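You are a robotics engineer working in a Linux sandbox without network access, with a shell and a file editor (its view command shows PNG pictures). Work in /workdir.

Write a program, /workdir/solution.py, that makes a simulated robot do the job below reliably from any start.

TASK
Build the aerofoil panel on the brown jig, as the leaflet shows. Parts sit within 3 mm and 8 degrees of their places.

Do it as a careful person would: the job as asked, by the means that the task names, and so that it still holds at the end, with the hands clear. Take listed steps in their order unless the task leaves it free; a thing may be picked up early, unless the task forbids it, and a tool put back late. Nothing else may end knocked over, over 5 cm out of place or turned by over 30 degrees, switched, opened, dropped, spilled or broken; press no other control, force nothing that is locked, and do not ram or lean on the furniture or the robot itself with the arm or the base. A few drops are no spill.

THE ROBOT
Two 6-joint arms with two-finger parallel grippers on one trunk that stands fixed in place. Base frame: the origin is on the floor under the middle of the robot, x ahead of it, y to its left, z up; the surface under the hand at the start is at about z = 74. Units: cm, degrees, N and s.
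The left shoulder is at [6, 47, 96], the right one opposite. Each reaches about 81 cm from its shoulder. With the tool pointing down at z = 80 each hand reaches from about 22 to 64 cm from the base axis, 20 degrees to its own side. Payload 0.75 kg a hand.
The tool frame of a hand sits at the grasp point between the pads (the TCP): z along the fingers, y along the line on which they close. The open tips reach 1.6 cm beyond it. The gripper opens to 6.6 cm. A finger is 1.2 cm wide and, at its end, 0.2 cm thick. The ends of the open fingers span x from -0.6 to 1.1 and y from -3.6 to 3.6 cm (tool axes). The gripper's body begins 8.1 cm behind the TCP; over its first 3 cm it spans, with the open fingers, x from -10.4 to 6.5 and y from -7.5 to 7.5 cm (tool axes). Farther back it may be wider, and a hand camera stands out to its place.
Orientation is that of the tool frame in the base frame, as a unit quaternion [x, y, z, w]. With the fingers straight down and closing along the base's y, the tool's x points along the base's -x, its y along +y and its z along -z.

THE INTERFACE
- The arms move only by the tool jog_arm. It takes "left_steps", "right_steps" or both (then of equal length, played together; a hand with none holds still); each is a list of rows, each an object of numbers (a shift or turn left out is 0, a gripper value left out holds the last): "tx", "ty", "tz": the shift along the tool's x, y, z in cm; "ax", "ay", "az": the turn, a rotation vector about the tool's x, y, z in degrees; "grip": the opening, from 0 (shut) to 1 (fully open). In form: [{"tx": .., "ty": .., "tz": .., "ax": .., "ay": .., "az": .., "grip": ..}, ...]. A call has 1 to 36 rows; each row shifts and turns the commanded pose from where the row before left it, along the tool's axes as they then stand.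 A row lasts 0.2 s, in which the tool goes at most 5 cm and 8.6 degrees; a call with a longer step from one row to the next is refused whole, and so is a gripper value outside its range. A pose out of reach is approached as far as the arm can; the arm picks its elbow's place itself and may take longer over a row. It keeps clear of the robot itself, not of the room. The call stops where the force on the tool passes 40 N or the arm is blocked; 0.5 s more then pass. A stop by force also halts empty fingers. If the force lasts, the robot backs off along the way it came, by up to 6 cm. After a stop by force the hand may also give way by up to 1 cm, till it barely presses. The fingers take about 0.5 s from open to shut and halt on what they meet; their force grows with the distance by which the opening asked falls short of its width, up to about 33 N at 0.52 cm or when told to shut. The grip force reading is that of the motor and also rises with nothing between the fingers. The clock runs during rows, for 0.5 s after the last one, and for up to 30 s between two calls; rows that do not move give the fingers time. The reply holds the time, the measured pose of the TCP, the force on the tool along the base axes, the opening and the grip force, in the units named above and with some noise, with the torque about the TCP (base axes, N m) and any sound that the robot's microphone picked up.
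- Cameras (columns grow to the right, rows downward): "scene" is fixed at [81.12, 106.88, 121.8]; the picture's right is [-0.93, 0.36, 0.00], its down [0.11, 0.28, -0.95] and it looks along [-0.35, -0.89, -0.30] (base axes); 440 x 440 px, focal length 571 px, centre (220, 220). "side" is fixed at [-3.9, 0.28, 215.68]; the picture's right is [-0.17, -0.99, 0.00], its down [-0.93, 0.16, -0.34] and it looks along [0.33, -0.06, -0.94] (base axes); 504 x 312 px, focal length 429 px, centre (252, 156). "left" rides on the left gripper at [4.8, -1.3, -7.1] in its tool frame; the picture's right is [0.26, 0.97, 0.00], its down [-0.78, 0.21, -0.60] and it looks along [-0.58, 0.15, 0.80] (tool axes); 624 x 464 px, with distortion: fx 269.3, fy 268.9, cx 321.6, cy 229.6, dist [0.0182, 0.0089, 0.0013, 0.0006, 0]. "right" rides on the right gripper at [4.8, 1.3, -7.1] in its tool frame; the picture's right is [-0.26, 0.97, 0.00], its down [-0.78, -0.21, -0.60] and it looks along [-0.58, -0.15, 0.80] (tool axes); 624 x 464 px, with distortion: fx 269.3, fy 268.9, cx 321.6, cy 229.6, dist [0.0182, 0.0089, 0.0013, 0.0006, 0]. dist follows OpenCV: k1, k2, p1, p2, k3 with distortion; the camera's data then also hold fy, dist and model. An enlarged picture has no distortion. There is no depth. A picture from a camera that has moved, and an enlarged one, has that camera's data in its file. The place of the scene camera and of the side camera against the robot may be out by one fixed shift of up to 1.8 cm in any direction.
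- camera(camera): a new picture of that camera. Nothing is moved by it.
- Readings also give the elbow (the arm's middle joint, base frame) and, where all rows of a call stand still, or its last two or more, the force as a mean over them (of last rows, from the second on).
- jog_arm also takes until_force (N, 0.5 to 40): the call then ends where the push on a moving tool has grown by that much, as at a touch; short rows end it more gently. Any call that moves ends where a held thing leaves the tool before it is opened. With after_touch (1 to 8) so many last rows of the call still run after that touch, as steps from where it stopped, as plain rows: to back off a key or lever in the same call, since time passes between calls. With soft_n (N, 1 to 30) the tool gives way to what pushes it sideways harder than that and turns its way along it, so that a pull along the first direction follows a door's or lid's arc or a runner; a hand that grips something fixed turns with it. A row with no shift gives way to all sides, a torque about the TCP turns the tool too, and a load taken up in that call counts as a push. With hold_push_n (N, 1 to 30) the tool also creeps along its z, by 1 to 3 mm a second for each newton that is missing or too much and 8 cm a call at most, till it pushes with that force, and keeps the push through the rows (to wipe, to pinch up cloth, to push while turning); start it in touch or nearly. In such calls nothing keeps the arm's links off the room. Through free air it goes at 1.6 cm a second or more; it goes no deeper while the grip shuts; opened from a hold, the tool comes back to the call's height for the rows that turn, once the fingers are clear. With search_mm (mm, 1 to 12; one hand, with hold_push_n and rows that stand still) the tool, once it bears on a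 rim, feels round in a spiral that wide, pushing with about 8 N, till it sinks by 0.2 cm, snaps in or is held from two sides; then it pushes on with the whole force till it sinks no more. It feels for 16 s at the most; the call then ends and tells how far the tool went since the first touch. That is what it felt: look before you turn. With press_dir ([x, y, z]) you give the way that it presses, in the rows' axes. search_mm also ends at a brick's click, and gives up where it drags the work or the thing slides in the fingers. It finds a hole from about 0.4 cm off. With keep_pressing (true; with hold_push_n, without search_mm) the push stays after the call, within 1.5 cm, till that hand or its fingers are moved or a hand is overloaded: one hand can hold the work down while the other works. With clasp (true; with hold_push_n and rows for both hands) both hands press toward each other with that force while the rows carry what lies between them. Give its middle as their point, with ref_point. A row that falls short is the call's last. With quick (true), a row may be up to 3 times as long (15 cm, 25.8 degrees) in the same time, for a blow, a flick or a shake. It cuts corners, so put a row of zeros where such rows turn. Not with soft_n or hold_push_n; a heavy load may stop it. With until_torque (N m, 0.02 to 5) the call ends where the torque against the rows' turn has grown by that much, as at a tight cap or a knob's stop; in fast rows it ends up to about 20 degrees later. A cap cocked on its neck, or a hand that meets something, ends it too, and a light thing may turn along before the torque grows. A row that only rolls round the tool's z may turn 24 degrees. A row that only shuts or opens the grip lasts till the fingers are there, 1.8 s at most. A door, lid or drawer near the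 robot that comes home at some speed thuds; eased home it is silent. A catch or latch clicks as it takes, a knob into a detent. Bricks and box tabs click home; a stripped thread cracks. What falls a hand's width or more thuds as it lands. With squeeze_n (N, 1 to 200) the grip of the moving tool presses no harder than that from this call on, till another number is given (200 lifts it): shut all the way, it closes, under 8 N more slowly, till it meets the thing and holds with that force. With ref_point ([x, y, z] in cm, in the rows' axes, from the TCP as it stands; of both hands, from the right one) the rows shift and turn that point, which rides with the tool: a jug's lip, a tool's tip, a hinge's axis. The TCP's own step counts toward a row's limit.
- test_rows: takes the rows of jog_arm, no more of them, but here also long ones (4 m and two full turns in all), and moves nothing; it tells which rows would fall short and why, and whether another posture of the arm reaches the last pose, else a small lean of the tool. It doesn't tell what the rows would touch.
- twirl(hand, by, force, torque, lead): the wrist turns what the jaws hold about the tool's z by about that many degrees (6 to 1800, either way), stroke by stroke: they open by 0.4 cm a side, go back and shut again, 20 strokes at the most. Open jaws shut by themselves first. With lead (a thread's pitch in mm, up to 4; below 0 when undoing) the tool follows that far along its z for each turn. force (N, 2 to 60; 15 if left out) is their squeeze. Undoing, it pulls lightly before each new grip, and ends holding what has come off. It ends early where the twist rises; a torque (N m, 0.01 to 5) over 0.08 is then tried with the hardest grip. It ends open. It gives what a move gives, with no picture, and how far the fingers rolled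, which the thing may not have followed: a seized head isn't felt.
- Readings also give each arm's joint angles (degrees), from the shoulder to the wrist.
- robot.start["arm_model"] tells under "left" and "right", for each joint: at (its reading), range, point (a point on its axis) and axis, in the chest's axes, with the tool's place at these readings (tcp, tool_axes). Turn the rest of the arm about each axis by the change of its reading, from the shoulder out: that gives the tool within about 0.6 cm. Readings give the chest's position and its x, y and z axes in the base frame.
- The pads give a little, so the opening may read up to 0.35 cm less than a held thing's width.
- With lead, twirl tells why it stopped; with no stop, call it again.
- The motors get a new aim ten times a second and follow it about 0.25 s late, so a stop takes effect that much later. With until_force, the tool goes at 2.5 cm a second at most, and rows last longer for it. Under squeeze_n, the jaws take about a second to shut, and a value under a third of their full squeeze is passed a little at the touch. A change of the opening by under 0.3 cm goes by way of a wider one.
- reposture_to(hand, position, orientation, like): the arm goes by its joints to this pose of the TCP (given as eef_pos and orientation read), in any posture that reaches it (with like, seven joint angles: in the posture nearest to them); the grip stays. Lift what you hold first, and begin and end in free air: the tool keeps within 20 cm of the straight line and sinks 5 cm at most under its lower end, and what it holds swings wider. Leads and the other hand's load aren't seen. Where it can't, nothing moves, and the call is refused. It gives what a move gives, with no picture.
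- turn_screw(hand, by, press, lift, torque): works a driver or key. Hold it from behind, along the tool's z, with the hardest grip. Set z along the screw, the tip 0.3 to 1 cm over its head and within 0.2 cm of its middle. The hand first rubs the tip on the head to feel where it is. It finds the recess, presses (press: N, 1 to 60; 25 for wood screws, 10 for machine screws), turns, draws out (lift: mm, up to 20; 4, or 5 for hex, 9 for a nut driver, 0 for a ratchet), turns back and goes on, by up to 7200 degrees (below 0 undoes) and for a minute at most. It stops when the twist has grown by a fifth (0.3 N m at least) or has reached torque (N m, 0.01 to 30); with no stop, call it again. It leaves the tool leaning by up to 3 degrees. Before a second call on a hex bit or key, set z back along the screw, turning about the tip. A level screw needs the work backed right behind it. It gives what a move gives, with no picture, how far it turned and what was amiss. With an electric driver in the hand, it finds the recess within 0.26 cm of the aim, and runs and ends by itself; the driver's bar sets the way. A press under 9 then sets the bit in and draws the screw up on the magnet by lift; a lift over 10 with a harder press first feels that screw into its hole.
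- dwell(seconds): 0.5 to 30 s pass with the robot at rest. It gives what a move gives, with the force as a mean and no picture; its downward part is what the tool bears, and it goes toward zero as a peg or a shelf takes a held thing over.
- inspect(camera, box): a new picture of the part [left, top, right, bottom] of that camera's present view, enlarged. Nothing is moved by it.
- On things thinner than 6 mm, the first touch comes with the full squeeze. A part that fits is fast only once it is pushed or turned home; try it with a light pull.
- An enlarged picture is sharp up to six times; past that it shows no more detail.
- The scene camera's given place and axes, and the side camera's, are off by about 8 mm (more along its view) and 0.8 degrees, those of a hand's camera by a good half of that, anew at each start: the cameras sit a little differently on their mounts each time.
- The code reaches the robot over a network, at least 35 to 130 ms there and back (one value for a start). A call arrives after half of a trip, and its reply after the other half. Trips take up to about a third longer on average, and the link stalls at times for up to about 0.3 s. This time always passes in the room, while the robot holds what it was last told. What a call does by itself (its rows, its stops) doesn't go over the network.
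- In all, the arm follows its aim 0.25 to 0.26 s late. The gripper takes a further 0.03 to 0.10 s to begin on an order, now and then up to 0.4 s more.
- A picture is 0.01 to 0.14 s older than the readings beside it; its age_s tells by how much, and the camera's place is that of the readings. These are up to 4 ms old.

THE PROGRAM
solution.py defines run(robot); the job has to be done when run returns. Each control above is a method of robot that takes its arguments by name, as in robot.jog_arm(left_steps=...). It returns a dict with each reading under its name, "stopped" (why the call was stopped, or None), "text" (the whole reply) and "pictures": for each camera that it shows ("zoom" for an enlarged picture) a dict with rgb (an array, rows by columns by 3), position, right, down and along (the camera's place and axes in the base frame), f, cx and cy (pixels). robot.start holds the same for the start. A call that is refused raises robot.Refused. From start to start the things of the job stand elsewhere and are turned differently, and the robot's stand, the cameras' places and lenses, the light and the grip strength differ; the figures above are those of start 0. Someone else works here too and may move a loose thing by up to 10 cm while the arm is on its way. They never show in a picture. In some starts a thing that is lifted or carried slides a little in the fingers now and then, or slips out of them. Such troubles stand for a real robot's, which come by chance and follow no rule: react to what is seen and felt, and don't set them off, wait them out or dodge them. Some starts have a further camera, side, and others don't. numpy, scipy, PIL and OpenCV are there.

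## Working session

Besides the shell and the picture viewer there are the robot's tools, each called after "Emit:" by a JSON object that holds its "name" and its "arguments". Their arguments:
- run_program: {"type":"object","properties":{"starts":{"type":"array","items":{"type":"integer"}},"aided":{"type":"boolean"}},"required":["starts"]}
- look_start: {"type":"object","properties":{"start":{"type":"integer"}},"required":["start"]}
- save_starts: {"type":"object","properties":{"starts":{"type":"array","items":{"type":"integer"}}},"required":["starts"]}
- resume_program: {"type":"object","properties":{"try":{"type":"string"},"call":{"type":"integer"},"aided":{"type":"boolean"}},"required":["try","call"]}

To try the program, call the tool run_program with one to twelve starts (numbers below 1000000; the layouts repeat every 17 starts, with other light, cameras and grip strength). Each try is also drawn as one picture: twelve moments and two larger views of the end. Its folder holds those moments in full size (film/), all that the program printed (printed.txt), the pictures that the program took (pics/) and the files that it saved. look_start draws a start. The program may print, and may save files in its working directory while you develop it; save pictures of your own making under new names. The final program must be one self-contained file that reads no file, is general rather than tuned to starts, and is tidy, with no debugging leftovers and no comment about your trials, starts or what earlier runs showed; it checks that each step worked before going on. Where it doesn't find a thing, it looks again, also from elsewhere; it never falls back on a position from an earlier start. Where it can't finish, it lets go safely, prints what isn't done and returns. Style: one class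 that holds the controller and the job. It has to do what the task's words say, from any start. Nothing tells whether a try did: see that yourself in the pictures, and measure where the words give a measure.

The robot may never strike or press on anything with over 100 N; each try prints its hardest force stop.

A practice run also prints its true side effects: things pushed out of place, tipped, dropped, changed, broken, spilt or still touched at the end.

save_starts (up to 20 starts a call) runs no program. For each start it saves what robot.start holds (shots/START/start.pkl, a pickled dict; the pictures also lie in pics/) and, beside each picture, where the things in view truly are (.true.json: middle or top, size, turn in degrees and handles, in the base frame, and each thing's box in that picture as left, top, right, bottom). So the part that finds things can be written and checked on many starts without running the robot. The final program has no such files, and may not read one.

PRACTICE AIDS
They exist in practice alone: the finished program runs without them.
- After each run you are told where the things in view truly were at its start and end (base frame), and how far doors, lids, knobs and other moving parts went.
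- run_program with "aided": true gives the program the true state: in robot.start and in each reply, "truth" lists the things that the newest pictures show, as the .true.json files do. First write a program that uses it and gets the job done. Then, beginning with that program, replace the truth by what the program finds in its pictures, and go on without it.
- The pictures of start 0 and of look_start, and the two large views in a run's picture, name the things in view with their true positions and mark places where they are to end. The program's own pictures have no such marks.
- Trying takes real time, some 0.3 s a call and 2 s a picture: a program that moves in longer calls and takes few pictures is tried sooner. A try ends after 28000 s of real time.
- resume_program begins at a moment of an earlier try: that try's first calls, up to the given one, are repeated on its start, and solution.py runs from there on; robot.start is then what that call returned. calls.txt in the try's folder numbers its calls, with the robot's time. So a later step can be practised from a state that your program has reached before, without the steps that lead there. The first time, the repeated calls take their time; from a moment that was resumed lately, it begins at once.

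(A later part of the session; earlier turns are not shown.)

Emit:
{"name": "run_program", "arguments": {"starts": [306,307,308,309,310,311,312,313,314,315,316,317]}}

```text
start 306: the program ran to its end; ended at 1380 s after 893 calls; force stops 0; side effects: none; picture: runs/044_start306/film.png
truly, at the start (base frame, cm): plywood rib middle [48.0, 34.1, 76.3], turned -90.0 degrees; plywood rib middle [48.0, 31.5, 76.3], turned -90.0 degrees; end rib middle [48.0, 28.9, 76.3], turned -90.0 degrees; plywood rib middle [48.0, 26.3, 76.3], turned -90.0 degrees; plywood rib middle [48.0, 23.7, 76.3], turned -90.0 degrees; plywood rib middle [48.0, 21.1, 76.3], turned -90.0 degrees; end rib middle [48.0, 18.5, 76.3], turned -90.0 degrees; plywood rib middle [48.0, 15.9, 76.3], turned -90.0 degrees; spruce spar middle [26.0, -8.5, 74.4], turned -88.0 degrees; spruce spar middle [35.1, -8.0, 75.6], turned -90.0 degrees; carbon tube middle [32.2, -8.0, 75.6], turned -90.0 degrees; foam nose block middle [58.3, -56.4, 75.3], turned -106.0 degrees; foam nose block middle [71.0, -41.4, 75.3], turned 154.0 degrees; foam nose block middle [33.4, -57.6, 75.3], turned 123.0 degrees; foam nose block middle [57.2, -36.3, 75.3], turned 99.0 degrees; foam nose block middle [42.7, -57.1, 75.3], turned 92.0 degrees
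truly, at the end (base frame, cm): plywood rib middle [49.5, -19.5, 76.5], turned -90.0 degrees; plywood rib middle [49.5, -14.9, 76.5], turned -90.0 degrees; end rib middle [49.5, 8.2, 76.5], turned -90.0 degrees; plywood rib middle [49.5, -10.3, 76.5], turned -90.0 degrees; plywood rib middle [49.5, 3.5, 76.5], turned -90.0 degrees; plywood rib middle [49.5, -1.1, 76.5], turned -90.0 degrees; end rib middle [49.5, -24.2, 76.5], turned -90.0 degrees; plywood rib middle [49.5, -5.7, 76.5], turned -90.0 degrees; spruce spar middle [46.1, -7.9, 78.0], turned -90.0 degrees; spruce spar middle [46.0, -7.9, 76.2], turned 90.0 degrees; carbon tube middle [52.2, -8.0, 77.1], turned 90.0 degrees; foam nose block middle [43.3, 5.9, 77.1], turned -90.0 degrees; foam nose block middle [43.2, 1.3, 77.1], turned -90.0 degrees; foam nose block middle [43.3, -12.6, 77.1], turned -90.0 degrees; foam nose block middle [43.2, -17.2, 77.1], turned -90.0 degrees; foam nose block middle [43.2, -3.3, 77.1], turned -90.0 degrees
the fingers did not close on a part
the foam block is not where it was
The panel is built.

start 307: the program ran to its end; ended at 1371 s after 932 calls; force stops 0; side effects: none; picture: runs/044_start307/film.png
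truly, at the start (base frame, cm): plywood rib middle [48.0, 34.1, 76.3], turned -90.0 degrees; plywood rib middle [48.0, 31.5, 76.3], turned -90.0 degrees; end rib middle [48.0, 28.9, 76.3], turned -90.0 degrees; plywood rib middle [48.0, 26.3, 76.3], turned -90.0 degrees; plywood rib middle [48.0, 23.7, 76.3], turned -90.0 degrees; plywood rib middle [48.0, 21.1, 76.3], turned -90.0 degrees; end rib middle [48.0, 18.5, 76.3], turned -90.0 degrees; plywood rib middle [48.0, 15.9, 76.3], turned -90.0 degrees; spruce spar middle [26.6, -11.5, 74.4], turned -90.0 degrees; spruce spar middle [37.1, -3.7, 75.1], turned -93.0 degrees; carbon tube middle [32.2, -8.0, 75.6], turned -90.0 degrees; foam nose block middle [59.4, -41.7, 75.3], turned 14.0 degrees; foam nose block middle [51.4, -33.9, 75.3], turned 23.0 degrees; foam nose block middle [50.3, -50.4, 75.3], turned -97.0 degrees; foam nose block middle [33.4, -30.3, 75.3], turned 157.0 degrees; foam nose block middle [49.2, -43.1, 75.3], turned -142.0 degrees
truly, at the end (base frame, cm): plywood rib middle [49.5, -14.9, 76.5], turned -90.0 degrees; plywood rib middle [49.5, -10.3, 76.5], turned -90.0 degrees; end rib middle [49.5, 8.2, 76.5], turned -90.0 degrees; plywood rib middle [49.5, 3.5, 76.5], turned -90.0 degrees; plywood rib middle [49.5, -1.1, 76.5], turned -90.0 degrees; plywood rib middle [49.5, -5.7, 76.5], turned -90.0 degrees; end rib middle [49.5, -24.2, 76.5], turned -90.0 degrees; plywood rib middle [49.5, -19.5, 76.5], turned -90.0 degrees; spruce spar middle [46.1, -7.9, 78.0], turned 90.0 degrees; spruce spar middle [46.0, -7.9, 76.2], turned -90.0 degrees; carbon tube middle [52.2, -8.0, 77.1], turned 90.0 degrees; foam nose block middle [43.3, -17.3, 77.1], turned -90.0 degrees; foam nose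 block middle [43.3, -12.7, 77.1], turned -90.0 degrees; foam nose block middle [43.3, 5.8, 77.1], turned -90.0 degrees; foam nose block middle [43.3, -21.8, 77.1], turned -90.0 degrees; foam nose block middle [43.3, -3.3, 77.1], turned -90.0 degrees
The panel is built.

start 308: the program ran to its end; ended at 1537 s after 977 calls; force stops 0; side effects: none; picture: runs/044_start308/film.png
truly, at the start (base frame, cm): plywood rib middle [58.0, 34.1, 76.3], turned -90.0 degrees; plywood rib middle [58.0, 31.5, 76.3], turned -90.0 degrees; end rib middle [58.0, 28.9, 76.3], turned -90.0 degrees; plywood rib middle [58.0, 26.3, 76.3], turned -90.0 degrees; plywood rib middle [58.0, 23.7, 76.3], turned -90.0 degrees; plywood rib middle [58.0, 21.1, 76.3], turned -90.0 degrees; end rib middle [58.0, 18.5, 76.3], turned -90.0 degrees; plywood rib middle [58.0, 15.9, 76.3], turned -90.0 degrees; spruce spar middle [39.1, -8.0, 75.6], turned -90.0 degrees; spruce spar middle [47.1, -8.5, 74.4], turned -91.0 degrees; carbon tube middle [42.2, -8.0, 75.6], turned -90.0 degrees; foam nose block middle [40.7, -38.4, 75.3], turned 92.0 degrees; foam nose block middle [64.8, -36.8, 75.3], turned 75.0 degrees; foam nose block middle [46.2, -45.0, 75.3], turned -103.0 degrees; foam nose block middle [68.5, -46.1, 75.3], turned -94.0 degrees; foam nose block middle [54.4, -42.7, 75.3], turned 21.0 degrees
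truly, at the end (base frame, cm): plywood rib middle [59.5, -19.5, 76.5], turned -90.0 degrees; plywood rib middle [59.5, -14.9, 76.5], turned -90.0 degrees; end rib middle [59.5, -24.2, 76.5], turned -90.0 degrees; plywood rib middle [59.5, -10.3, 76.5], turned -90.0 degrees; plywood rib middle [59.5, -5.7, 76.5], turned -90.0 degrees; plywood rib middle [59.5, 3.5, 76.5], turned -90.0 degrees; end rib middle [59.5, 8.2, 76.5], turned -90.0 degrees; plywood rib middle [59.5, -1.1, 76.5], turned -90.0 degrees; spruce spar middle [56.0, -8.0, 76.2], turned -90.0 degrees; spruce spar middle [56.1, -8.0, 78.0], turned -90.0 degrees; carbon tube middle [62.3, -7.9, 77.1], turned -90.0 degrees; foam nose block middle [53.2, -12.6, 77.1], turned -90.0 degrees; foam nose block middle [53.3, 1.2, 77.1], turned -90.0 degrees; foam nose block middle [53.2, -3.3, 77.1], turned -90.0 degrees; foam nose block middle [53.3, 5.8, 77.1], turned -90.0 degrees; foam nose block middle [53.1, -17.1, 77.1], turned -90.0 degrees
the fingers did not close on a part
the foam block is not where it was
The panel is built.

start 309: the program ran to its end; ended at 1424 s after 891 calls; force stops 0; side effects: none; picture: runs/044_start309/film.png
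truly, at the start (base frame, cm): plywood rib middle [53.0, 34.1, 76.3], turned -90.0 degrees; plywood rib middle [53.0, 31.5, 76.3], turned -90.0 degrees; end rib middle [53.0, 28.9, 76.3], turned -90.0 degrees; plywood rib middle [53.0, 26.3, 76.3], turned -90.0 degrees; plywood rib middle [53.0, 23.7, 76.3], turned -90.0 degrees; plywood rib middle [53.0, 21.1, 76.3], turned -90.0 degrees; end rib middle [53.0, 18.5, 76.3], turned -90.0 degrees; plywood rib middle [53.0, 15.9, 76.3], turned -90.0 degrees; spruce spar middle [34.1, -8.0, 75.6], turned -90.0 degrees; spruce spar middle [40.1, -8.0, 75.6], turned -90.0 degrees; carbon tube middle [37.2, -8.0, 75.6], turned -90.0 degrees; foam nose block middle [37.8, -54.2, 75.3], turned -110.0 degrees; foam nose block middle [65.4, -48.1, 75.3], turned 8.0 degrees; foam nose block middle [71.2, -41.3, 75.3], turned 74.0 degrees; foam nose block middle [38.9, -32.4, 75.3], turned -36.0 degrees; foam nose block middle [50.8, -31.0, 75.3], turned 15.0 degrees
truly, at the end (base frame, cm): plywood rib middle [54.5, -14.9, 76.5], turned -90.0 degrees; plywood rib middle [54.5, -10.3, 76.5], turned -90.0 degrees; end rib middle [54.5, 8.2, 76.5], turned -90.0 degrees; plywood rib middle [54.5, -5.7, 76.5], turned -90.0 degrees; plywood rib middle [54.5, -1.1, 76.5], turned -90.0 degrees; plywood rib middle [54.5, 3.5, 76.5], turned -90.0 degrees; end rib middle [54.5, -24.2, 76.5], turned -90.0 degrees; plywood rib middle [54.5, -19.5, 76.5], turned -90.0 degrees; spruce spar middle [51.0, -8.0, 76.2], turned 90.0 degrees; spruce spar middle [51.1, -8.0, 78.0], turned 90.0 degrees; carbon tube middle [57.2, -7.9, 77.1], turned -90.0 degrees; foam nose block middle [48.3, -3.3, 77.1], turned -90.0 degrees; foam nose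 block middle [48.3, 5.9, 77.1], turned -90.0 degrees; foam nose block middle [48.2, 1.3, 77.1], turned -90.0 degrees; foam nose block middle [48.2, -12.7, 77.1], turned -90.0 degrees; foam nose block middle [48.3, -17.3, 77.1], turned -90.0 degrees
the fingers did not close on a part
the foam block is not where it was
The panel is built.

start 310: the program ran to its end; ended at 1283 s after 857 calls; force stops 0; side effects: none; picture: runs/044_start310/film.png
truly, at the start (base frame, cm): plywood rib middle [48.0, 29.1, 76.3], turned -90.0 degrees; plywood rib middle [48.0, 26.5, 76.3], turned -90.0 degrees; end rib middle [48.0, 23.9, 76.3], turned -90.0 degrees; plywood rib middle [48.0, 21.3, 76.3], turned -90.0 degrees; plywood rib middle [48.0, 18.7, 76.3], turned -90.0 degrees; plywood rib middle [48.0, 16.1, 76.3], turned -90.0 degrees; end rib middle [48.0, 13.5, 76.3], turned -90.0 degrees; plywood rib middle [48.0, 10.9, 76.3], turned -90.0 degrees; spruce spar middle [26.6, -12.8, 74.4], turned -90.0 degrees; spruce spar middle [35.1, -13.0, 75.6], turned -90.0 degrees; carbon tube middle [32.2, -13.0, 75.6], turned -90.0 degrees; foam nose block middle [38.3, -37.6, 75.3], turned -64.0 degrees; foam nose block middle [47.6, -39.5, 75.3], turned -142.0 degrees; foam nose block middle [53.9, -49.3, 75.3], turned -145.0 degrees; foam nose block middle [61.5, -35.7, 75.3], turned 69.0 degrees; foam nose block middle [67.4, -49.1, 75.3], turned -56.0 degrees
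truly, at the end (base frame, cm): plywood rib middle [49.5, -10.7, 76.5], turned -90.0 degrees; plywood rib middle [49.5, -15.3, 76.5], turned -90.0 degrees; end rib middle [49.5, 3.2, 76.5], turned -90.0 degrees; plywood rib middle [49.5, -1.5, 76.5], turned -90.0 degrees; plywood rib middle [49.5, -6.1, 76.5], turned -90.0 degrees; plywood rib middle [49.5, -19.9, 76.5], turned -90.0 degrees; end rib middle [49.5, -29.2, 76.5], turned -90.0 degrees; plywood rib middle [49.5, -24.5, 76.5], turned -90.0 degrees; spruce spar middle [46.1, -12.8, 78.0], turned 90.0 degrees; spruce spar middle [46.0, -12.9, 76.2], turned -90.0 degrees; carbon tube middle [52.2, -13.0, 77.1], turned -90.0 degrees; foam nose block middle [43.3, 0.9, 77.1], turned -90.0 degrees; foam nose block middle [43.2, -22.2, 77.1], turned -90.0 degrees; foam nose block middle [43.2, -17.7, 77.1], turned -90.0 degrees; foam nose block middle [43.1, -8.3, 77.1], turned -90.0 degrees; foam nose block middle [43.3, -3.7, 77.1], turned -90.0 degrees
The panel is built.

start 311: the program ran to its end; ended at 1315 s after 861 calls; force stops 0; side effects: none; picture: runs/044_start311/film.png
truly, at the start (base frame, cm): plywood rib middle [48.0, 34.1, 76.3], turned -90.0 degrees; plywood rib middle [48.0, 31.5, 76.3], turned -90.0 degrees; end rib middle [48.0, 28.9, 76.3], turned -90.0 degrees; plywood rib middle [48.0, 26.3, 76.3], turned -90.0 degrees; plywood rib middle [48.0, 23.7, 76.3], turned -90.0 degrees; plywood rib middle [48.0, 21.1, 76.3], turned -90.0 degrees; end rib middle [48.0, 18.5, 76.3], turned -90.0 degrees; plywood rib middle [48.0, 15.9, 76.3], turned -90.0 degrees; spruce spar middle [28.4, -8.0, 75.6], turned -94.0 degrees; spruce spar middle [37.6, -7.8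, 74.4], turned -89.0 degrees; carbon tube middle [32.2, -8.0, 75.6], turned -90.0 degrees; foam nose block middle [45.7, -55.2, 75.3], turned 90.0 degrees; foam nose block middle [68.0, -40.4, 75.3], turned -135.0 degrees; foam nose block middle [61.7, -52.9, 75.3], turned 105.0 degrees; foam nose block middle [57.1, -41.9, 75.3], turned 7.0 degrees; foam nose block middle [34.3, -57.7, 75.3], turned -83.0 degrees
truly, at the end (base frame, cm): plywood rib middle [49.5, -14.9, 76.5], turned -90.0 degrees; plywood rib middle [49.5, -10.3, 76.5], turned -90.0 degrees; end rib middle [49.5, 8.2, 76.5], turned -90.0 degrees; plywood rib middle [49.5, 3.5, 76.5], turned -90.0 degrees; plywood rib middle [49.5, -1.1, 76.5], turned -90.0 degrees; plywood rib middle [49.5, -5.7, 76.5], turned -90.0 degrees; end rib middle [49.5, -24.2, 76.5], turned -90.0 degrees; plywood rib middle [49.5, -19.5, 76.5], turned -90.0 degrees; spruce spar middle [46.0, -7.9, 76.2], turned -90.0 degrees; spruce spar middle [46.0, -7.9, 78.0], turned -90.0 degrees; carbon tube middle [52.2, -8.0, 77.1], turned 90.0 degrees; foam nose block middle [43.2, -3.3, 77.1], turned -90.0 degrees; foam nose block middle [43.2, 1.3, 77.1], turned -90.0 degrees; foam nose block middle [43.1, -12.7, 77.1], turned -90.0 degrees; foam nose block middle [43.3, -21.8, 77.1], turned -90.0 degrees; foam nose block middle [43.3, 5.8, 77.1], turned -90.0 degrees
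The panel is built.

start 312: the program ran to its end; ended at 1283 s after 853 calls; force stops 0; side effects: none; picture: runs/044_start312/film.png
truly, at the start (base frame, cm): plywood rib middle [48.0, 34.1, 76.3], turned -90.0 degrees; plywood rib middle [48.0, 31.5, 76.3], turned -90.0 degrees; end rib middle [48.0, 28.9, 76.3], turned -90.0 degrees; plywood rib middle [48.0, 26.3, 76.3], turned -90.0 degrees; plywood rib middle [48.0, 23.7, 76.3], turned -90.0 degrees; plywood rib middle [48.0, 21.1, 76.3], turned -90.0 degrees; end rib middle [48.0, 18.5, 76.3], turned -90.0 degrees; plywood rib middle [48.0, 15.9, 76.3], turned -90.0 degrees; spruce spar middle [29.1, -8.0, 75.6], turned -90.0 degrees; spruce spar middle [37.9, -8.6, 74.4], turned -91.0 degrees; carbon tube middle [32.2, -8.0, 75.6], turned -90.0 degrees; foam nose block middle [33.8, -30.3, 75.3], turned 108.0 degrees; foam nose block middle [48.2, -34.0, 75.3], turned 1.0 degrees; foam nose block middle [40.7, -33.4, 75.3], turned 91.0 degrees; foam nose block middle [41.9, -40.3, 75.3], turned 7.0 degrees; foam nose block middle [58.6, -39.2, 75.3], turned 179.0 degrees
truly, at the end (base frame, cm): plywood rib middle [49.5, -14.9, 76.5], turned -90.0 degrees; plywood rib middle [49.5, -10.3, 76.5], turned -90.0 degrees; end rib middle [49.5, 8.2, 76.5], turned -90.0 degrees; plywood rib middle [49.5, 3.5, 76.5], turned -90.0 degrees; plywood rib middle [49.5, -1.1, 76.5], turned -90.0 degrees; plywood rib middle [49.5, -5.7, 76.5], turned -90.0 degrees; end rib middle [49.5, -24.2, 76.5], turned -90.0 degrees; plywood rib middle [49.5, -19.5, 76.5], turned -90.0 degrees; spruce spar middle [46.0, -7.9, 76.2], turned 90.0 degrees; spruce spar middle [46.1, -7.9, 78.0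], turned 90.0 degrees; carbon tube middle [52.3, -8.0, 77.1], turned 90.0 degrees; foam nose block middle [43.3, 1.1, 77.1], turned -90.0 degrees; foam nose block middle [43.3, -17.2, 77.1], turned -90.0 degrees; foam nose block middle [43.3, -3.5, 77.1], turned -90.0 degrees; foam nose block middle [43.2, -12.7, 77.1], turned -90.0 degrees; foam nose block middle [43.3, -21.9, 77.1], turned -90.0 degrees
The panel is built.

start 313: the program ran to its end; ended at 1402 s after 894 calls; force stops 0; side effects: none; picture: runs/044_start313/film.png
truly, at the start (base frame, cm): plywood rib middle [53.0, 29.1, 76.3], turned -90.0 degrees; plywood rib middle [53.0, 26.5, 76.3], turned -90.0 degrees; end rib middle [53.0, 23.9, 76.3], turned -90.0 degrees; plywood rib middle [53.0, 21.3, 76.3], turned -90.0 degrees; plywood rib middle [53.0, 18.7, 76.3], turned -90.0 degrees; plywood rib middle [53.0, 16.1, 76.3], turned -90.0 degrees; end rib middle [53.0, 13.5, 76.3], turned -90.0 degrees; plywood rib middle [53.0, 10.9, 76.3], turned -90.0 degrees; spruce spar middle [34.1, -13.0, 75.6], turned -90.0 degrees; spruce spar middle [40.1, -13.0, 75.6], turned -90.0 degrees; carbon tube middle [37.2, -13.0, 75.6], turned -90.0 degrees; foam nose block middle [32.7, -40.3, 75.3], turned -73.0 degrees; foam nose block middle [43.1, -40.3, 75.3], turned -13.0 degrees; foam nose block middle [56.3, -39.5, 75.3], turned 68.0 degrees; foam nose block middle [45.5, -51.7, 75.3], turned 119.0 degrees; foam nose block middle [42.5, -61.4, 75.3], turned -57.0 degrees
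truly, at the end (base frame, cm): plywood rib middle [54.5, -15.3, 76.5], turned -90.0 degrees; plywood rib middle [54.5, -10.7, 76.5], turned -90.0 degrees; end rib middle [54.5, 3.2, 76.5], turned -90.0 degrees; plywood rib middle [54.5, -6.1, 76.5], turned -90.0 degrees; plywood rib middle [54.5, -1.5, 76.5], turned -90.0 degrees; plywood rib middle [54.5, -19.9, 76.5], turned -90.0 degrees; end rib middle [54.5, -29.2, 76.5], turned -90.0 degrees; plywood rib middle [54.5, -24.5, 76.5], turned -90.0 degrees; spruce spar middle [51.0, -13.0, 76.2], turned 90.0 degrees; spruce spar middle [51.1, -13.0, 78.0], turned 90.0 degrees; carbon tube middle [57.2, -13.0, 77.1], turned 90.0 degrees; foam nose block middle [48.3, -3.7, 77.1], turned -90.0 degrees; foam nose block middle [48.3, -22.2, 77.1], turned -90.0 degrees; foam nose block middle [48.3, -26.9, 77.1], turned -90.0 degrees; foam nose block middle [48.2, -17.7, 77.1], turned -90.0 degrees; foam nose block middle [48.2, 0.9, 77.1], turned -90.0 degrees
the foam block is not where it was
The panel is built.

start 314: the program ran to its end; ended at 1374 s after 910 calls; force stops 0; side effects: none; picture: runs/044_start314/film.png
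truly, at the start (base frame, cm): plywood rib middle [53.0, 29.1, 76.3], turned -90.0 degrees; plywood rib middle [53.0, 26.5, 76.3], turned -90.0 degrees; end rib middle [53.0, 23.9, 76.3], turned -90.0 degrees; plywood rib middle [53.0, 21.3, 76.3], turned -90.0 degrees; plywood rib middle [53.0, 18.7, 76.3], turned -90.0 degrees; plywood rib middle [53.0, 16.1, 76.3], turned -90.0 degrees; end rib middle [53.0, 13.5, 76.3], turned -90.0 degrees; plywood rib middle [53.0, 10.9, 76.3], turned -90.0 degrees; spruce spar middle [34.1, -13.0, 75.6], turned -90.0 degrees; spruce spar middle [40.1, -13.0, 75.6], turned -90.0 degrees; carbon tube middle [37.2, -13.0, 75.6], turned -90.0 degrees; foam nose block middle [34.1, -57.5, 75.3], turned 168.0 degrees; foam nose block middle [38.8, -36.0, 75.3], turned -19.0 degrees; foam nose block middle [74.7, -43.2, 75.3], turned 81.0 degrees; foam nose block middle [60.0, -49.8, 75.3], turned 81.0 degrees; foam nose block middle [70.9, -50.5, 75.3], turned -143.0 degrees
truly, at the end (base frame, cm): plywood rib middle [54.5, -15.3, 76.5], turned -90.0 degrees; plywood rib middle [54.5, -10.7, 76.5], turned -90.0 degrees; end rib middle [54.5, 3.2, 76.5], turned -90.0 degrees; plywood rib middle [54.5, -6.1, 76.5], turned -90.0 degrees; plywood rib middle [54.5, -1.5, 76.5], turned -90.0 degrees; plywood rib middle [54.5, -19.9, 76.5], turned -90.0 degrees; end rib middle [54.5, -29.2, 76.5], turned -90.0 degrees; plywood rib middle [54.5, -24.5, 76.5], turned -90.0 degrees; spruce spar middle [51.0, -13.0, 76.2], turned 90.0 degrees; spruce spar middle [51.1, -12.9, 78.0], turned -90.0 degrees; carbon tube middle [57.2, -13.0, 77.1], turned 90.0 degrees; foam nose block middle [48.3, -26.8, 77.1], turned -90.0 degrees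; foam nose block middle [48.3, -22.3, 77.1], turned -90.0 degrees; foam nose block middle [48.3, 0.9, 77.1], turned -90.0 degrees; foam nose block middle [48.3, -8.3, 77.1], turned -90.0 degrees; foam nose block middle [48.3, -3.7, 77.1], turned -90.0 degrees
The panel is built.

start 315: the program ran to its end; ended at 1299 s after 835 calls; force stops 0; side effects: none; picture: runs/044_start315/film.png
truly, at the start (base frame, cm): plywood rib middle [48.0, 29.1, 76.3], turned -90.0 degrees; plywood rib middle [48.0, 26.5, 76.3], turned -90.0 degrees; end rib middle [48.0, 23.9, 76.3], turned -90.0 degrees; plywood rib middle [48.0, 21.3, 76.3], turned -90.0 degrees; plywood rib middle [48.0, 18.7, 76.3], turned -90.0 degrees; plywood rib middle [48.0, 16.1, 76.3], turned -90.0 degrees; end rib middle [48.0, 13.5, 76.3], turned -90.0 degrees; plywood rib middle [48.0, 10.9, 76.3], turned -90.0 degrees; spruce spar middle [29.1, -13.0, 75.6], turned -90.0 degrees; spruce spar middle [35.1, -13.0, 75.6], turned -90.0 degrees; carbon tube middle [32.2, -13.0, 75.6], turned -90.0 degrees; foam nose block middle [36.4, -49.6, 75.3], turned -125.0 degrees; foam nose block middle [60.8, -58.5, 75.3], turned -176.0 degrees; foam nose block middle [38.0, -56.5, 75.3], turned 81.0 degrees; foam nose block middle [48.7, -46.0, 75.3], turned -155.0 degrees; foam nose block middle [48.1, -54.4, 75.3], turned 103.0 degrees
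truly, at the end (base frame, cm): plywood rib middle [49.5, -15.3, 76.5], turned -90.0 degrees; plywood rib middle [49.5, -10.7, 76.5], turned -90.0 degrees; end rib middle [49.5, 3.2, 76.5], turned -90.0 degrees; plywood rib middle [49.5, -1.5, 76.5], turned -90.0 degrees; plywood rib middle [49.5, -6.1, 76.5], turned -90.0 degrees; plywood rib middle [49.5, -19.9, 76.5], turned -90.0 degrees; end rib middle [49.5, -29.2, 76.5], turned -90.0 degrees; plywood rib middle [49.5, -24.5, 76.5], turned -90.0 degrees; spruce spar middle [46.0, -12.9, 76.2], turned -90.0 degrees; spruce spar middle [46.0, -13.0, 78.0], turned 90.0 degrees; carbon tube middle [52.2, -12.9, 77.1], turned -90.0 degrees; foam nose block middle [43.2, -3.8, 77.1], turned -90.0 degrees; foam nose block middle [43.4, -22.2, 77.1], turned -90.0 degrees; foam nose block middle [43.3, 0.8, 77.1], turned -90.0 degrees; foam nose block middle [43.2, -8.4, 77.1], turned -90.0 degrees; foam nose block middle [43.3, -26.8, 77.1], turned -90.0 degrees
The panel is built.

start 316: the program ran to its end; ended at 1344 s after 899 calls; force stops 0; side effects: none; picture: runs/044_start316/film.png
truly, at the start (base frame, cm): plywood rib middle [48.0, 34.1, 76.3], turned -90.0 degrees; plywood rib middle [48.0, 31.5, 76.3], turned -90.0 degrees; end rib middle [48.0, 28.9, 76.3], turned -90.0 degrees; plywood rib middle [48.0, 26.3, 76.3], turned -90.0 degrees; plywood rib middle [48.0, 23.7, 76.3], turned -90.0 degrees; plywood rib middle [48.0, 21.1, 76.3], turned -90.0 degrees; end rib middle [48.0, 18.5, 76.3], turned -90.0 degrees; plywood rib middle [48.0, 15.9, 76.3], turned -90.0 degrees; spruce spar middle [28.0, -8.1, 75.2], turned -96.0 degrees; spruce spar middle [35.1, -8.0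, 75.6], turned -90.0 degrees; carbon tube middle [32.2, -8.0, 75.6], turned -90.0 degrees; foam nose block middle [38.4, -58.1, 75.3], turned -8.0 degrees; foam nose block middle [61.8, -47.4, 75.3], turned 93.0 degrees; foam nose block middle [46.5, -48.7, 75.3], turned -149.0 degrees; foam nose block middle [37.7, -38.2, 75.3], turned 34.0 degrees; foam nose block middle [48.2, -32.7, 75.3], turned 7.0 degrees
truly, at the end (base frame, cm): plywood rib middle [49.5, -19.5, 76.5], turned -90.0 degrees; plywood rib middle [49.5, -14.9, 76.5], turned -90.0 degrees; end rib middle [49.5, 8.2, 76.5], turned -90.0 degrees; plywood rib middle [49.5, -10.3, 76.5], turned -90.0 degrees; plywood rib middle [49.5, 3.5, 76.5], turned -90.0 degrees; plywood rib middle [49.5, -1.1, 76.5], turned -90.0 degrees; end rib middle [49.5, -24.2, 76.5], turned -90.0 degrees; plywood rib middle [49.5, -5.7, 76.5], turned -90.0 degrees; spruce spar middle [46.0, -8.0, 76.2], turned 90.0 degrees; spruce spar middle [46.1, -8.1, 78.0], turned -90.0 degrees; carbon tube middle [52.2, -8.1, 77.1], turned 90.0 degrees; foam nose block middle [43.2, 1.3, 77.1], turned -90.0 degrees; foam nose block middle [43.1, -12.7, 77.1], turned -90.0 degrees; foam nose block middle [43.2, -17.2, 77.1], turned -90.0 degrees; foam nose block middle [43.3, -3.3, 77.1], turned -90.0 degrees; foam nose block middle [43.2, -21.8, 77.1], turned -90.0 degrees
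the fingers did not close on a part
the foam block is not where it was
The panel is built.

start 317: the program ran to its end; ended at 1370 s after 881 calls; force stops 0; side effects: none; picture: runs/044_start317/film.png
truly, at the start (base frame, cm): plywood rib middle [48.0, 34.1, 76.3], turned -90.0 degrees; plywood rib middle [48.0, 31.5, 76.3], turned -90.0 degrees; end rib middle [48.0, 28.9, 76.3], turned -90.0 degrees; plywood rib middle [48.0, 26.3, 76.3], turned -90.0 degrees; plywood rib middle [48.0, 23.7, 76.3], turned -90.0 degrees; plywood rib middle [48.0, 21.1, 76.3], turned -90.0 degrees; end rib middle [48.0, 18.5, 76.3], turned -90.0 degrees; plywood rib middle [48.0, 15.9, 76.3], turned -90.0 degrees; spruce spar middle [25.5, -11.4, 74.4], turned -90.0 degrees; spruce spar middle [35.1, -8.0, 75.6], turned -90.0 degrees; carbon tube middle [32.2, -8.0, 75.6], turned -90.0 degrees; foam nose block middle [38.6, -53.1, 75.3], turned 3.0 degrees; foam nose block middle [69.1, -39.3, 75.3], turned 17.0 degrees; foam nose block middle [50.4, -52.1, 75.3], turned -120.0 degrees; foam nose block middle [44.1, -33.8, 75.3], turned 31.0 degrees; foam nose block middle [52.7, -35.0, 75.3], turned -104.0 degrees
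truly, at the end (base frame, cm): plywood rib middle [49.5, -19.5, 76.5], turned -90.0 degrees; plywood rib middle [49.5, -14.9, 76.5], turned -90.0 degrees; end rib middle [49.5, 8.2, 76.5], turned -90.0 degrees; plywood rib middle [49.5, -10.3, 76.5], turned -90.0 degrees; plywood rib middle [49.5, 3.5, 76.5], turned -90.0 degrees; plywood rib middle [49.5, -1.1, 76.5], turned -90.0 degrees; end rib middle [49.5, -24.2, 76.5], turned -90.0 degrees; plywood rib middle [49.5, -5.7, 76.5], turned -90.0 degrees; spruce spar middle [46.1, -7.9, 78.0], turned 90.0 degrees; spruce spar middle [46.0, -8.1, 76.2], turned -90.0 degrees; carbon tube middle [52.2, -7.9, 77.1], turned 90.0 degrees; foam nose block middle [43.3, 1.2, 77.1], turned -90.0 degrees; foam nose block middle [43.3, 5.7, 77.1], turned -90.0 degrees; foam nose block middle [43.2, -12.7, 77.1], turned -90.0 degrees; foam nose block middle [43.3, -17.2, 77.1], turned -90.0 degrees; foam nose block middle [43.3, -21.9, 77.1], turned -90.0 degrees
there is no way to bring the spruce spar to its place
there is no way to bring the spruce spar to its place
The panel is built.
```

```bash
cd /workdir; cat dev/fin.py; python dev/fin.py 044; ls runs/044_start306 runs/044_start306/film
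```

```text
"fin.py RUN : montage of the last pictures that show the whole panel (right hand, check view)"
import glob,json,sys,os,numpy as np,cv2
from PIL import Image
ims=[]
for d in sorted(glob.glob(f'/workdir/runs/{sys.argv[1]}_start*'),key=lambda d:int(d.split('start')[1])):
    st=int(d.split('start')[1]);T=[]
    for f in glob.glob(f'/workdir/shots/{st%17}/pics/*.true.json'): T+=[t for t in json.load(open(f))['things'] if 'rib' in t['name']]
    xj=T[0]['centre'][0]+1.5;yj=max(t['centre'][1] for t in T)-42.1
    fs=sorted(glob.glob(d+'/pics/*_right.png')+glob.glob(d+'/pics/*_left.png'),key=lambda f:int(os.path.basename(f).split('_')[0]))
    row=[]
    for side,yy in (('right',-8),('left',8)):
        for f in fs[::-1]:
            if side not in f: continue
            c=json.load(open(f[:-3]+'json'));p=np.array(c['position'])
            if p[2]<92: continue
            X,Y=np.meshgrid(np.arange(5,-10.5,-1/22),np.arange(19,-3.5,-1/22) if yy>0 else np.arange(3.5,-19,-1/22),indexing='ij')
            P=np.stack([X+xj,Y+yj,0*X+77.8],-1)-p;z=P@c['along'];u=c['f']*(P@c['right'])/z+c['cx'];v=c['f']*(P@c['down'])/z+c['cy']
            if ((u>0)&(u<624)&(v>0)&(v<464)).mean()<.8: continue
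            im=cv2.remap(np.array(Image.open(f).convert('RGB')),u.astype('f'),v.astype('f'),cv2.INTER_CUBIC)
            im=(255*(im/255)**.75).astype(np.uint8);cv2.putText(im,f'{st} {os.path.basename(f)[:-4]}',(4,16),0,.55,(255,255,0),2);row.insert(0,im);break
    ims.append(np.hstack(row+[np.zeros_like(row[0])]*(2-len(row))))
while len(ims)%2: ims.append(0*ims[0])
M=np.vstack([np.hstack(ims[k:k+2]) for k in range(0,len(ims),2)]);Image.fromarray(cv2.resize(M,None,fx=.8,fy=.8,interpolation=cv2.INTER_AREA)).save('/workdir/tmp/m.png')
runs/044_start306:
calls.txt
film
film.png
pics
printed.txt
solution.py

runs/044_start306/film:
00_0s.png
01_35s.png
02_86s.png
03_133s.png
04_211s.png
05_295s.png
06_472s.png
07_658s.png
08_813s.png
09_959s.png
10_1191s.png
11_1380s.png
```

View /workdir/runs/044_start317/film.png

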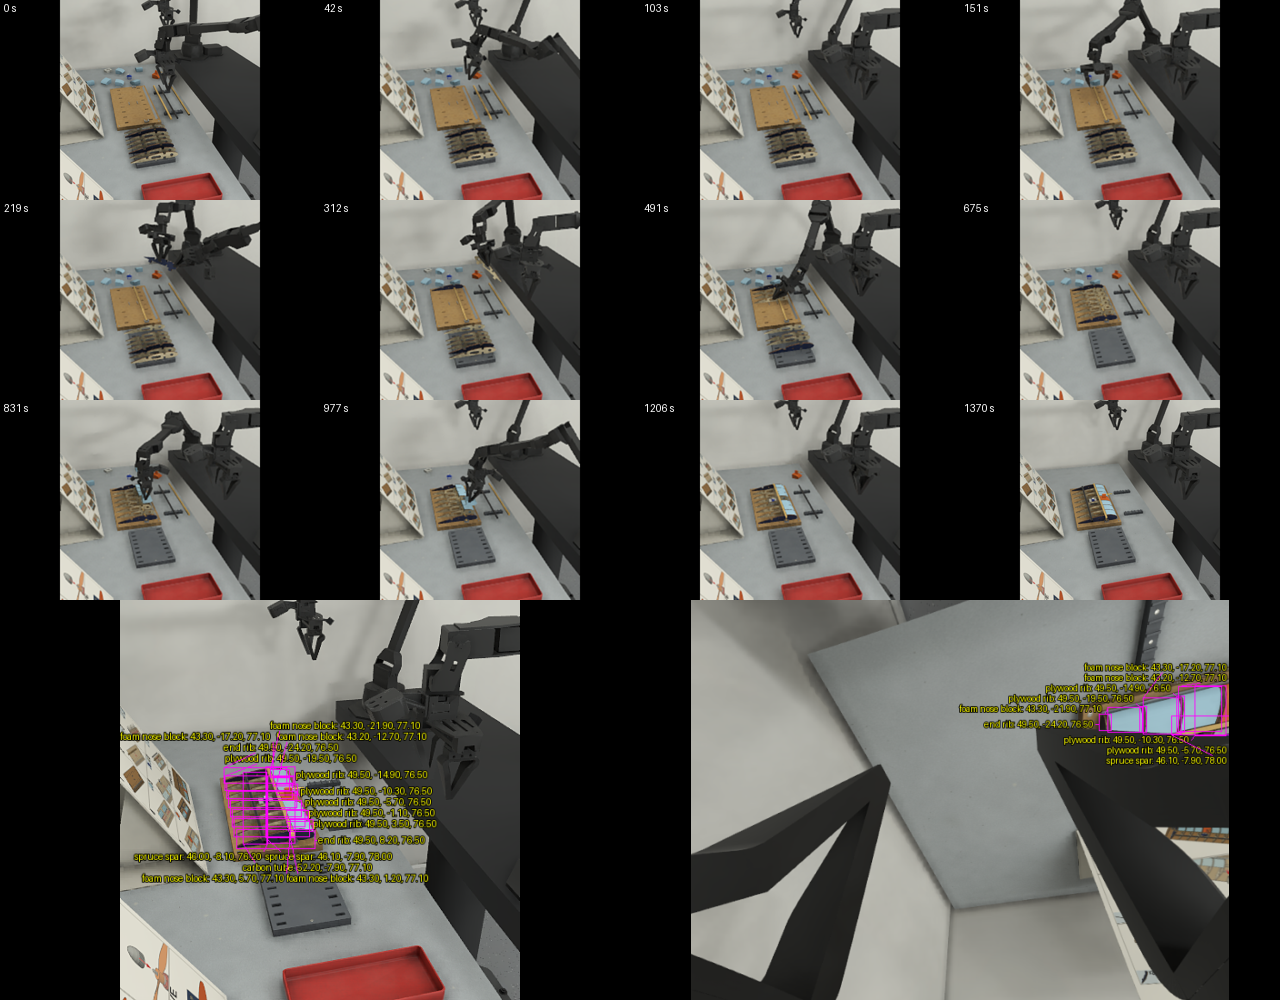

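View /workdir/tmp/m.png

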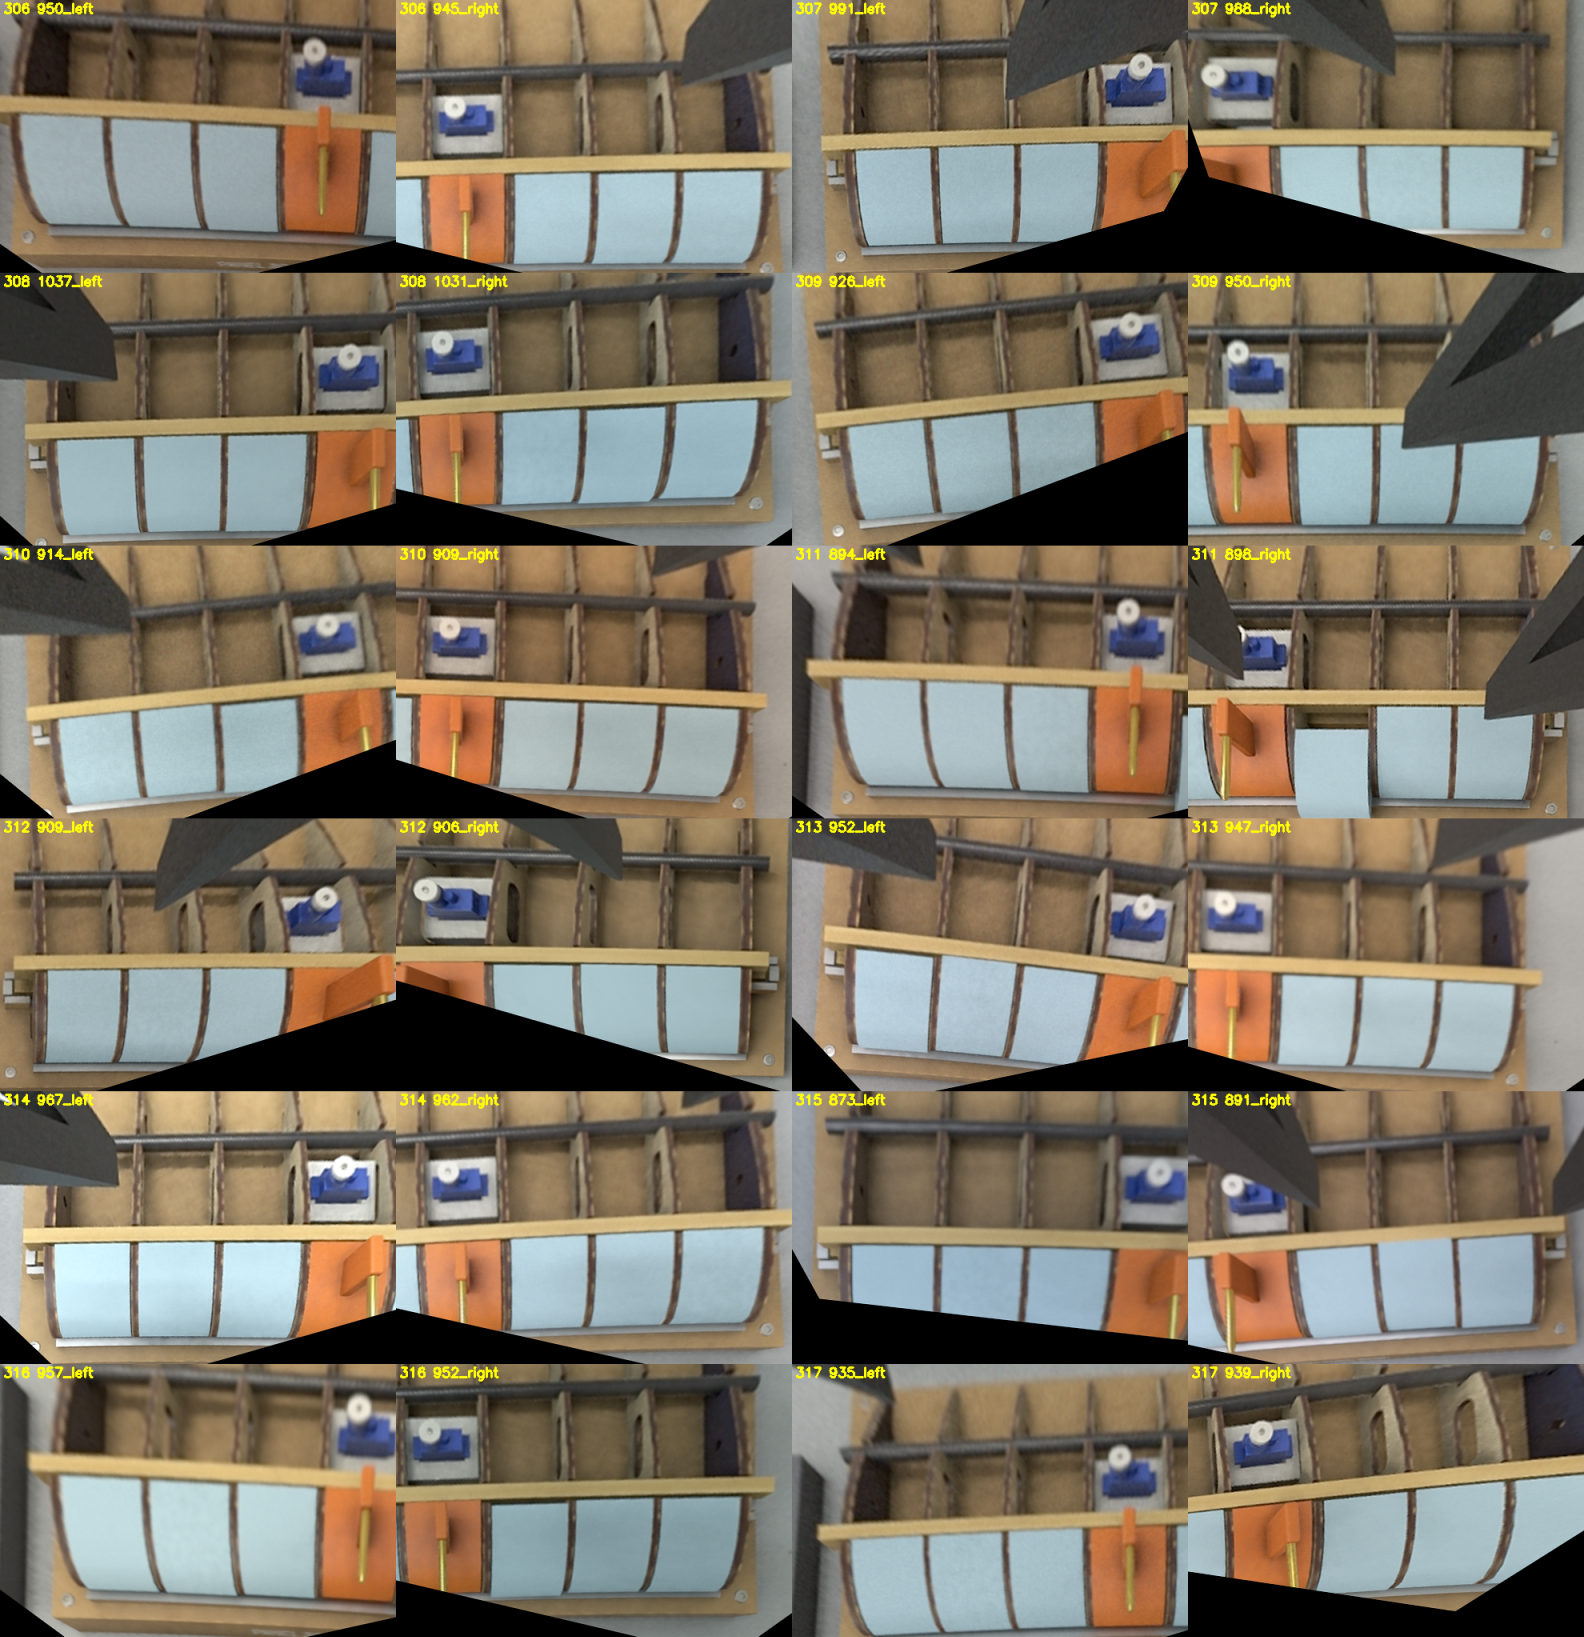

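```bash
cd /workdir; ls runs/044_start311/pics | grep png | sort -n | tail -22; tail -32 runs/044_start311/calls.txt | cut -c1-150; python - <<'E'
from PIL import Image
import glob,os
fs=sorted(glob.glob('/workdir/runs/044_start311/pics/*.png'),key=lambda f:int(os.path.basename(f).split('_')[0]))[-12:]
from PIL import ImageDraw
W=Image.new('RGB',(624*3//1,464*4))
for k,f in enumerate(fs):
    im=Image.open(f).convert('RGB'); ImageDraw.Draw(im).text((5,5),os.path.basename(f),fill=(255,255,0)); W.paste(im,(624*(k%3),464*(k//3)))
W.resize((1560,1546)).save('/workdir/tmp/m2.png')
E
```

```text
823_right.png
825_left.png
826_right.png
828_left.png
829_right.png
844_left.png
845_right.png
850_left.png
851_right.png
854_right.png
862_right.png
866_right.png
868_right.png
880_right.png
885_right.png
887_right.png
889_right.png
892_left.png
894_left.png
898_right.png
901_right.png
918_right.png
830 1243.7 s camera
831 1245.9 s jog_arm
832 1246.0 s camera
833 1250.3 s jog_arm
834 1254.9 s jog_arm
835 1255.1 s camera
836 1257.2 s jog_arm
837 1257.3 s camera
838 1280.3 s jog_arm
839 1283.8 s jog_arm
840 1283.9 s camera
841 1286.1 s jog_arm
842 1290.4 s jog_arm
843 1290.5 s camera
844 1291.9 s jog_arm
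845 1292.7 s jog_arm
846 1293.7 s jog_arm
847 1294.5 s jog_arm
848 1295.3 s jog_arm
849 1296.2 s jog_arm
850 1297.0 s jog_arm
851 1297.8 s jog_arm
852 1298.7 s jog_arm
853 1299.5 s jog_arm
854 1300.3 s jog_arm
855 1301.2 s jog_arm
856 1302.0 s jog_arm
857 1303.0 s jog_arm
858 1305.0 s jog_arm
859 1309.5 s jog_arm
860 1309.6 s camera
861 1314.5 s jog_arm
```

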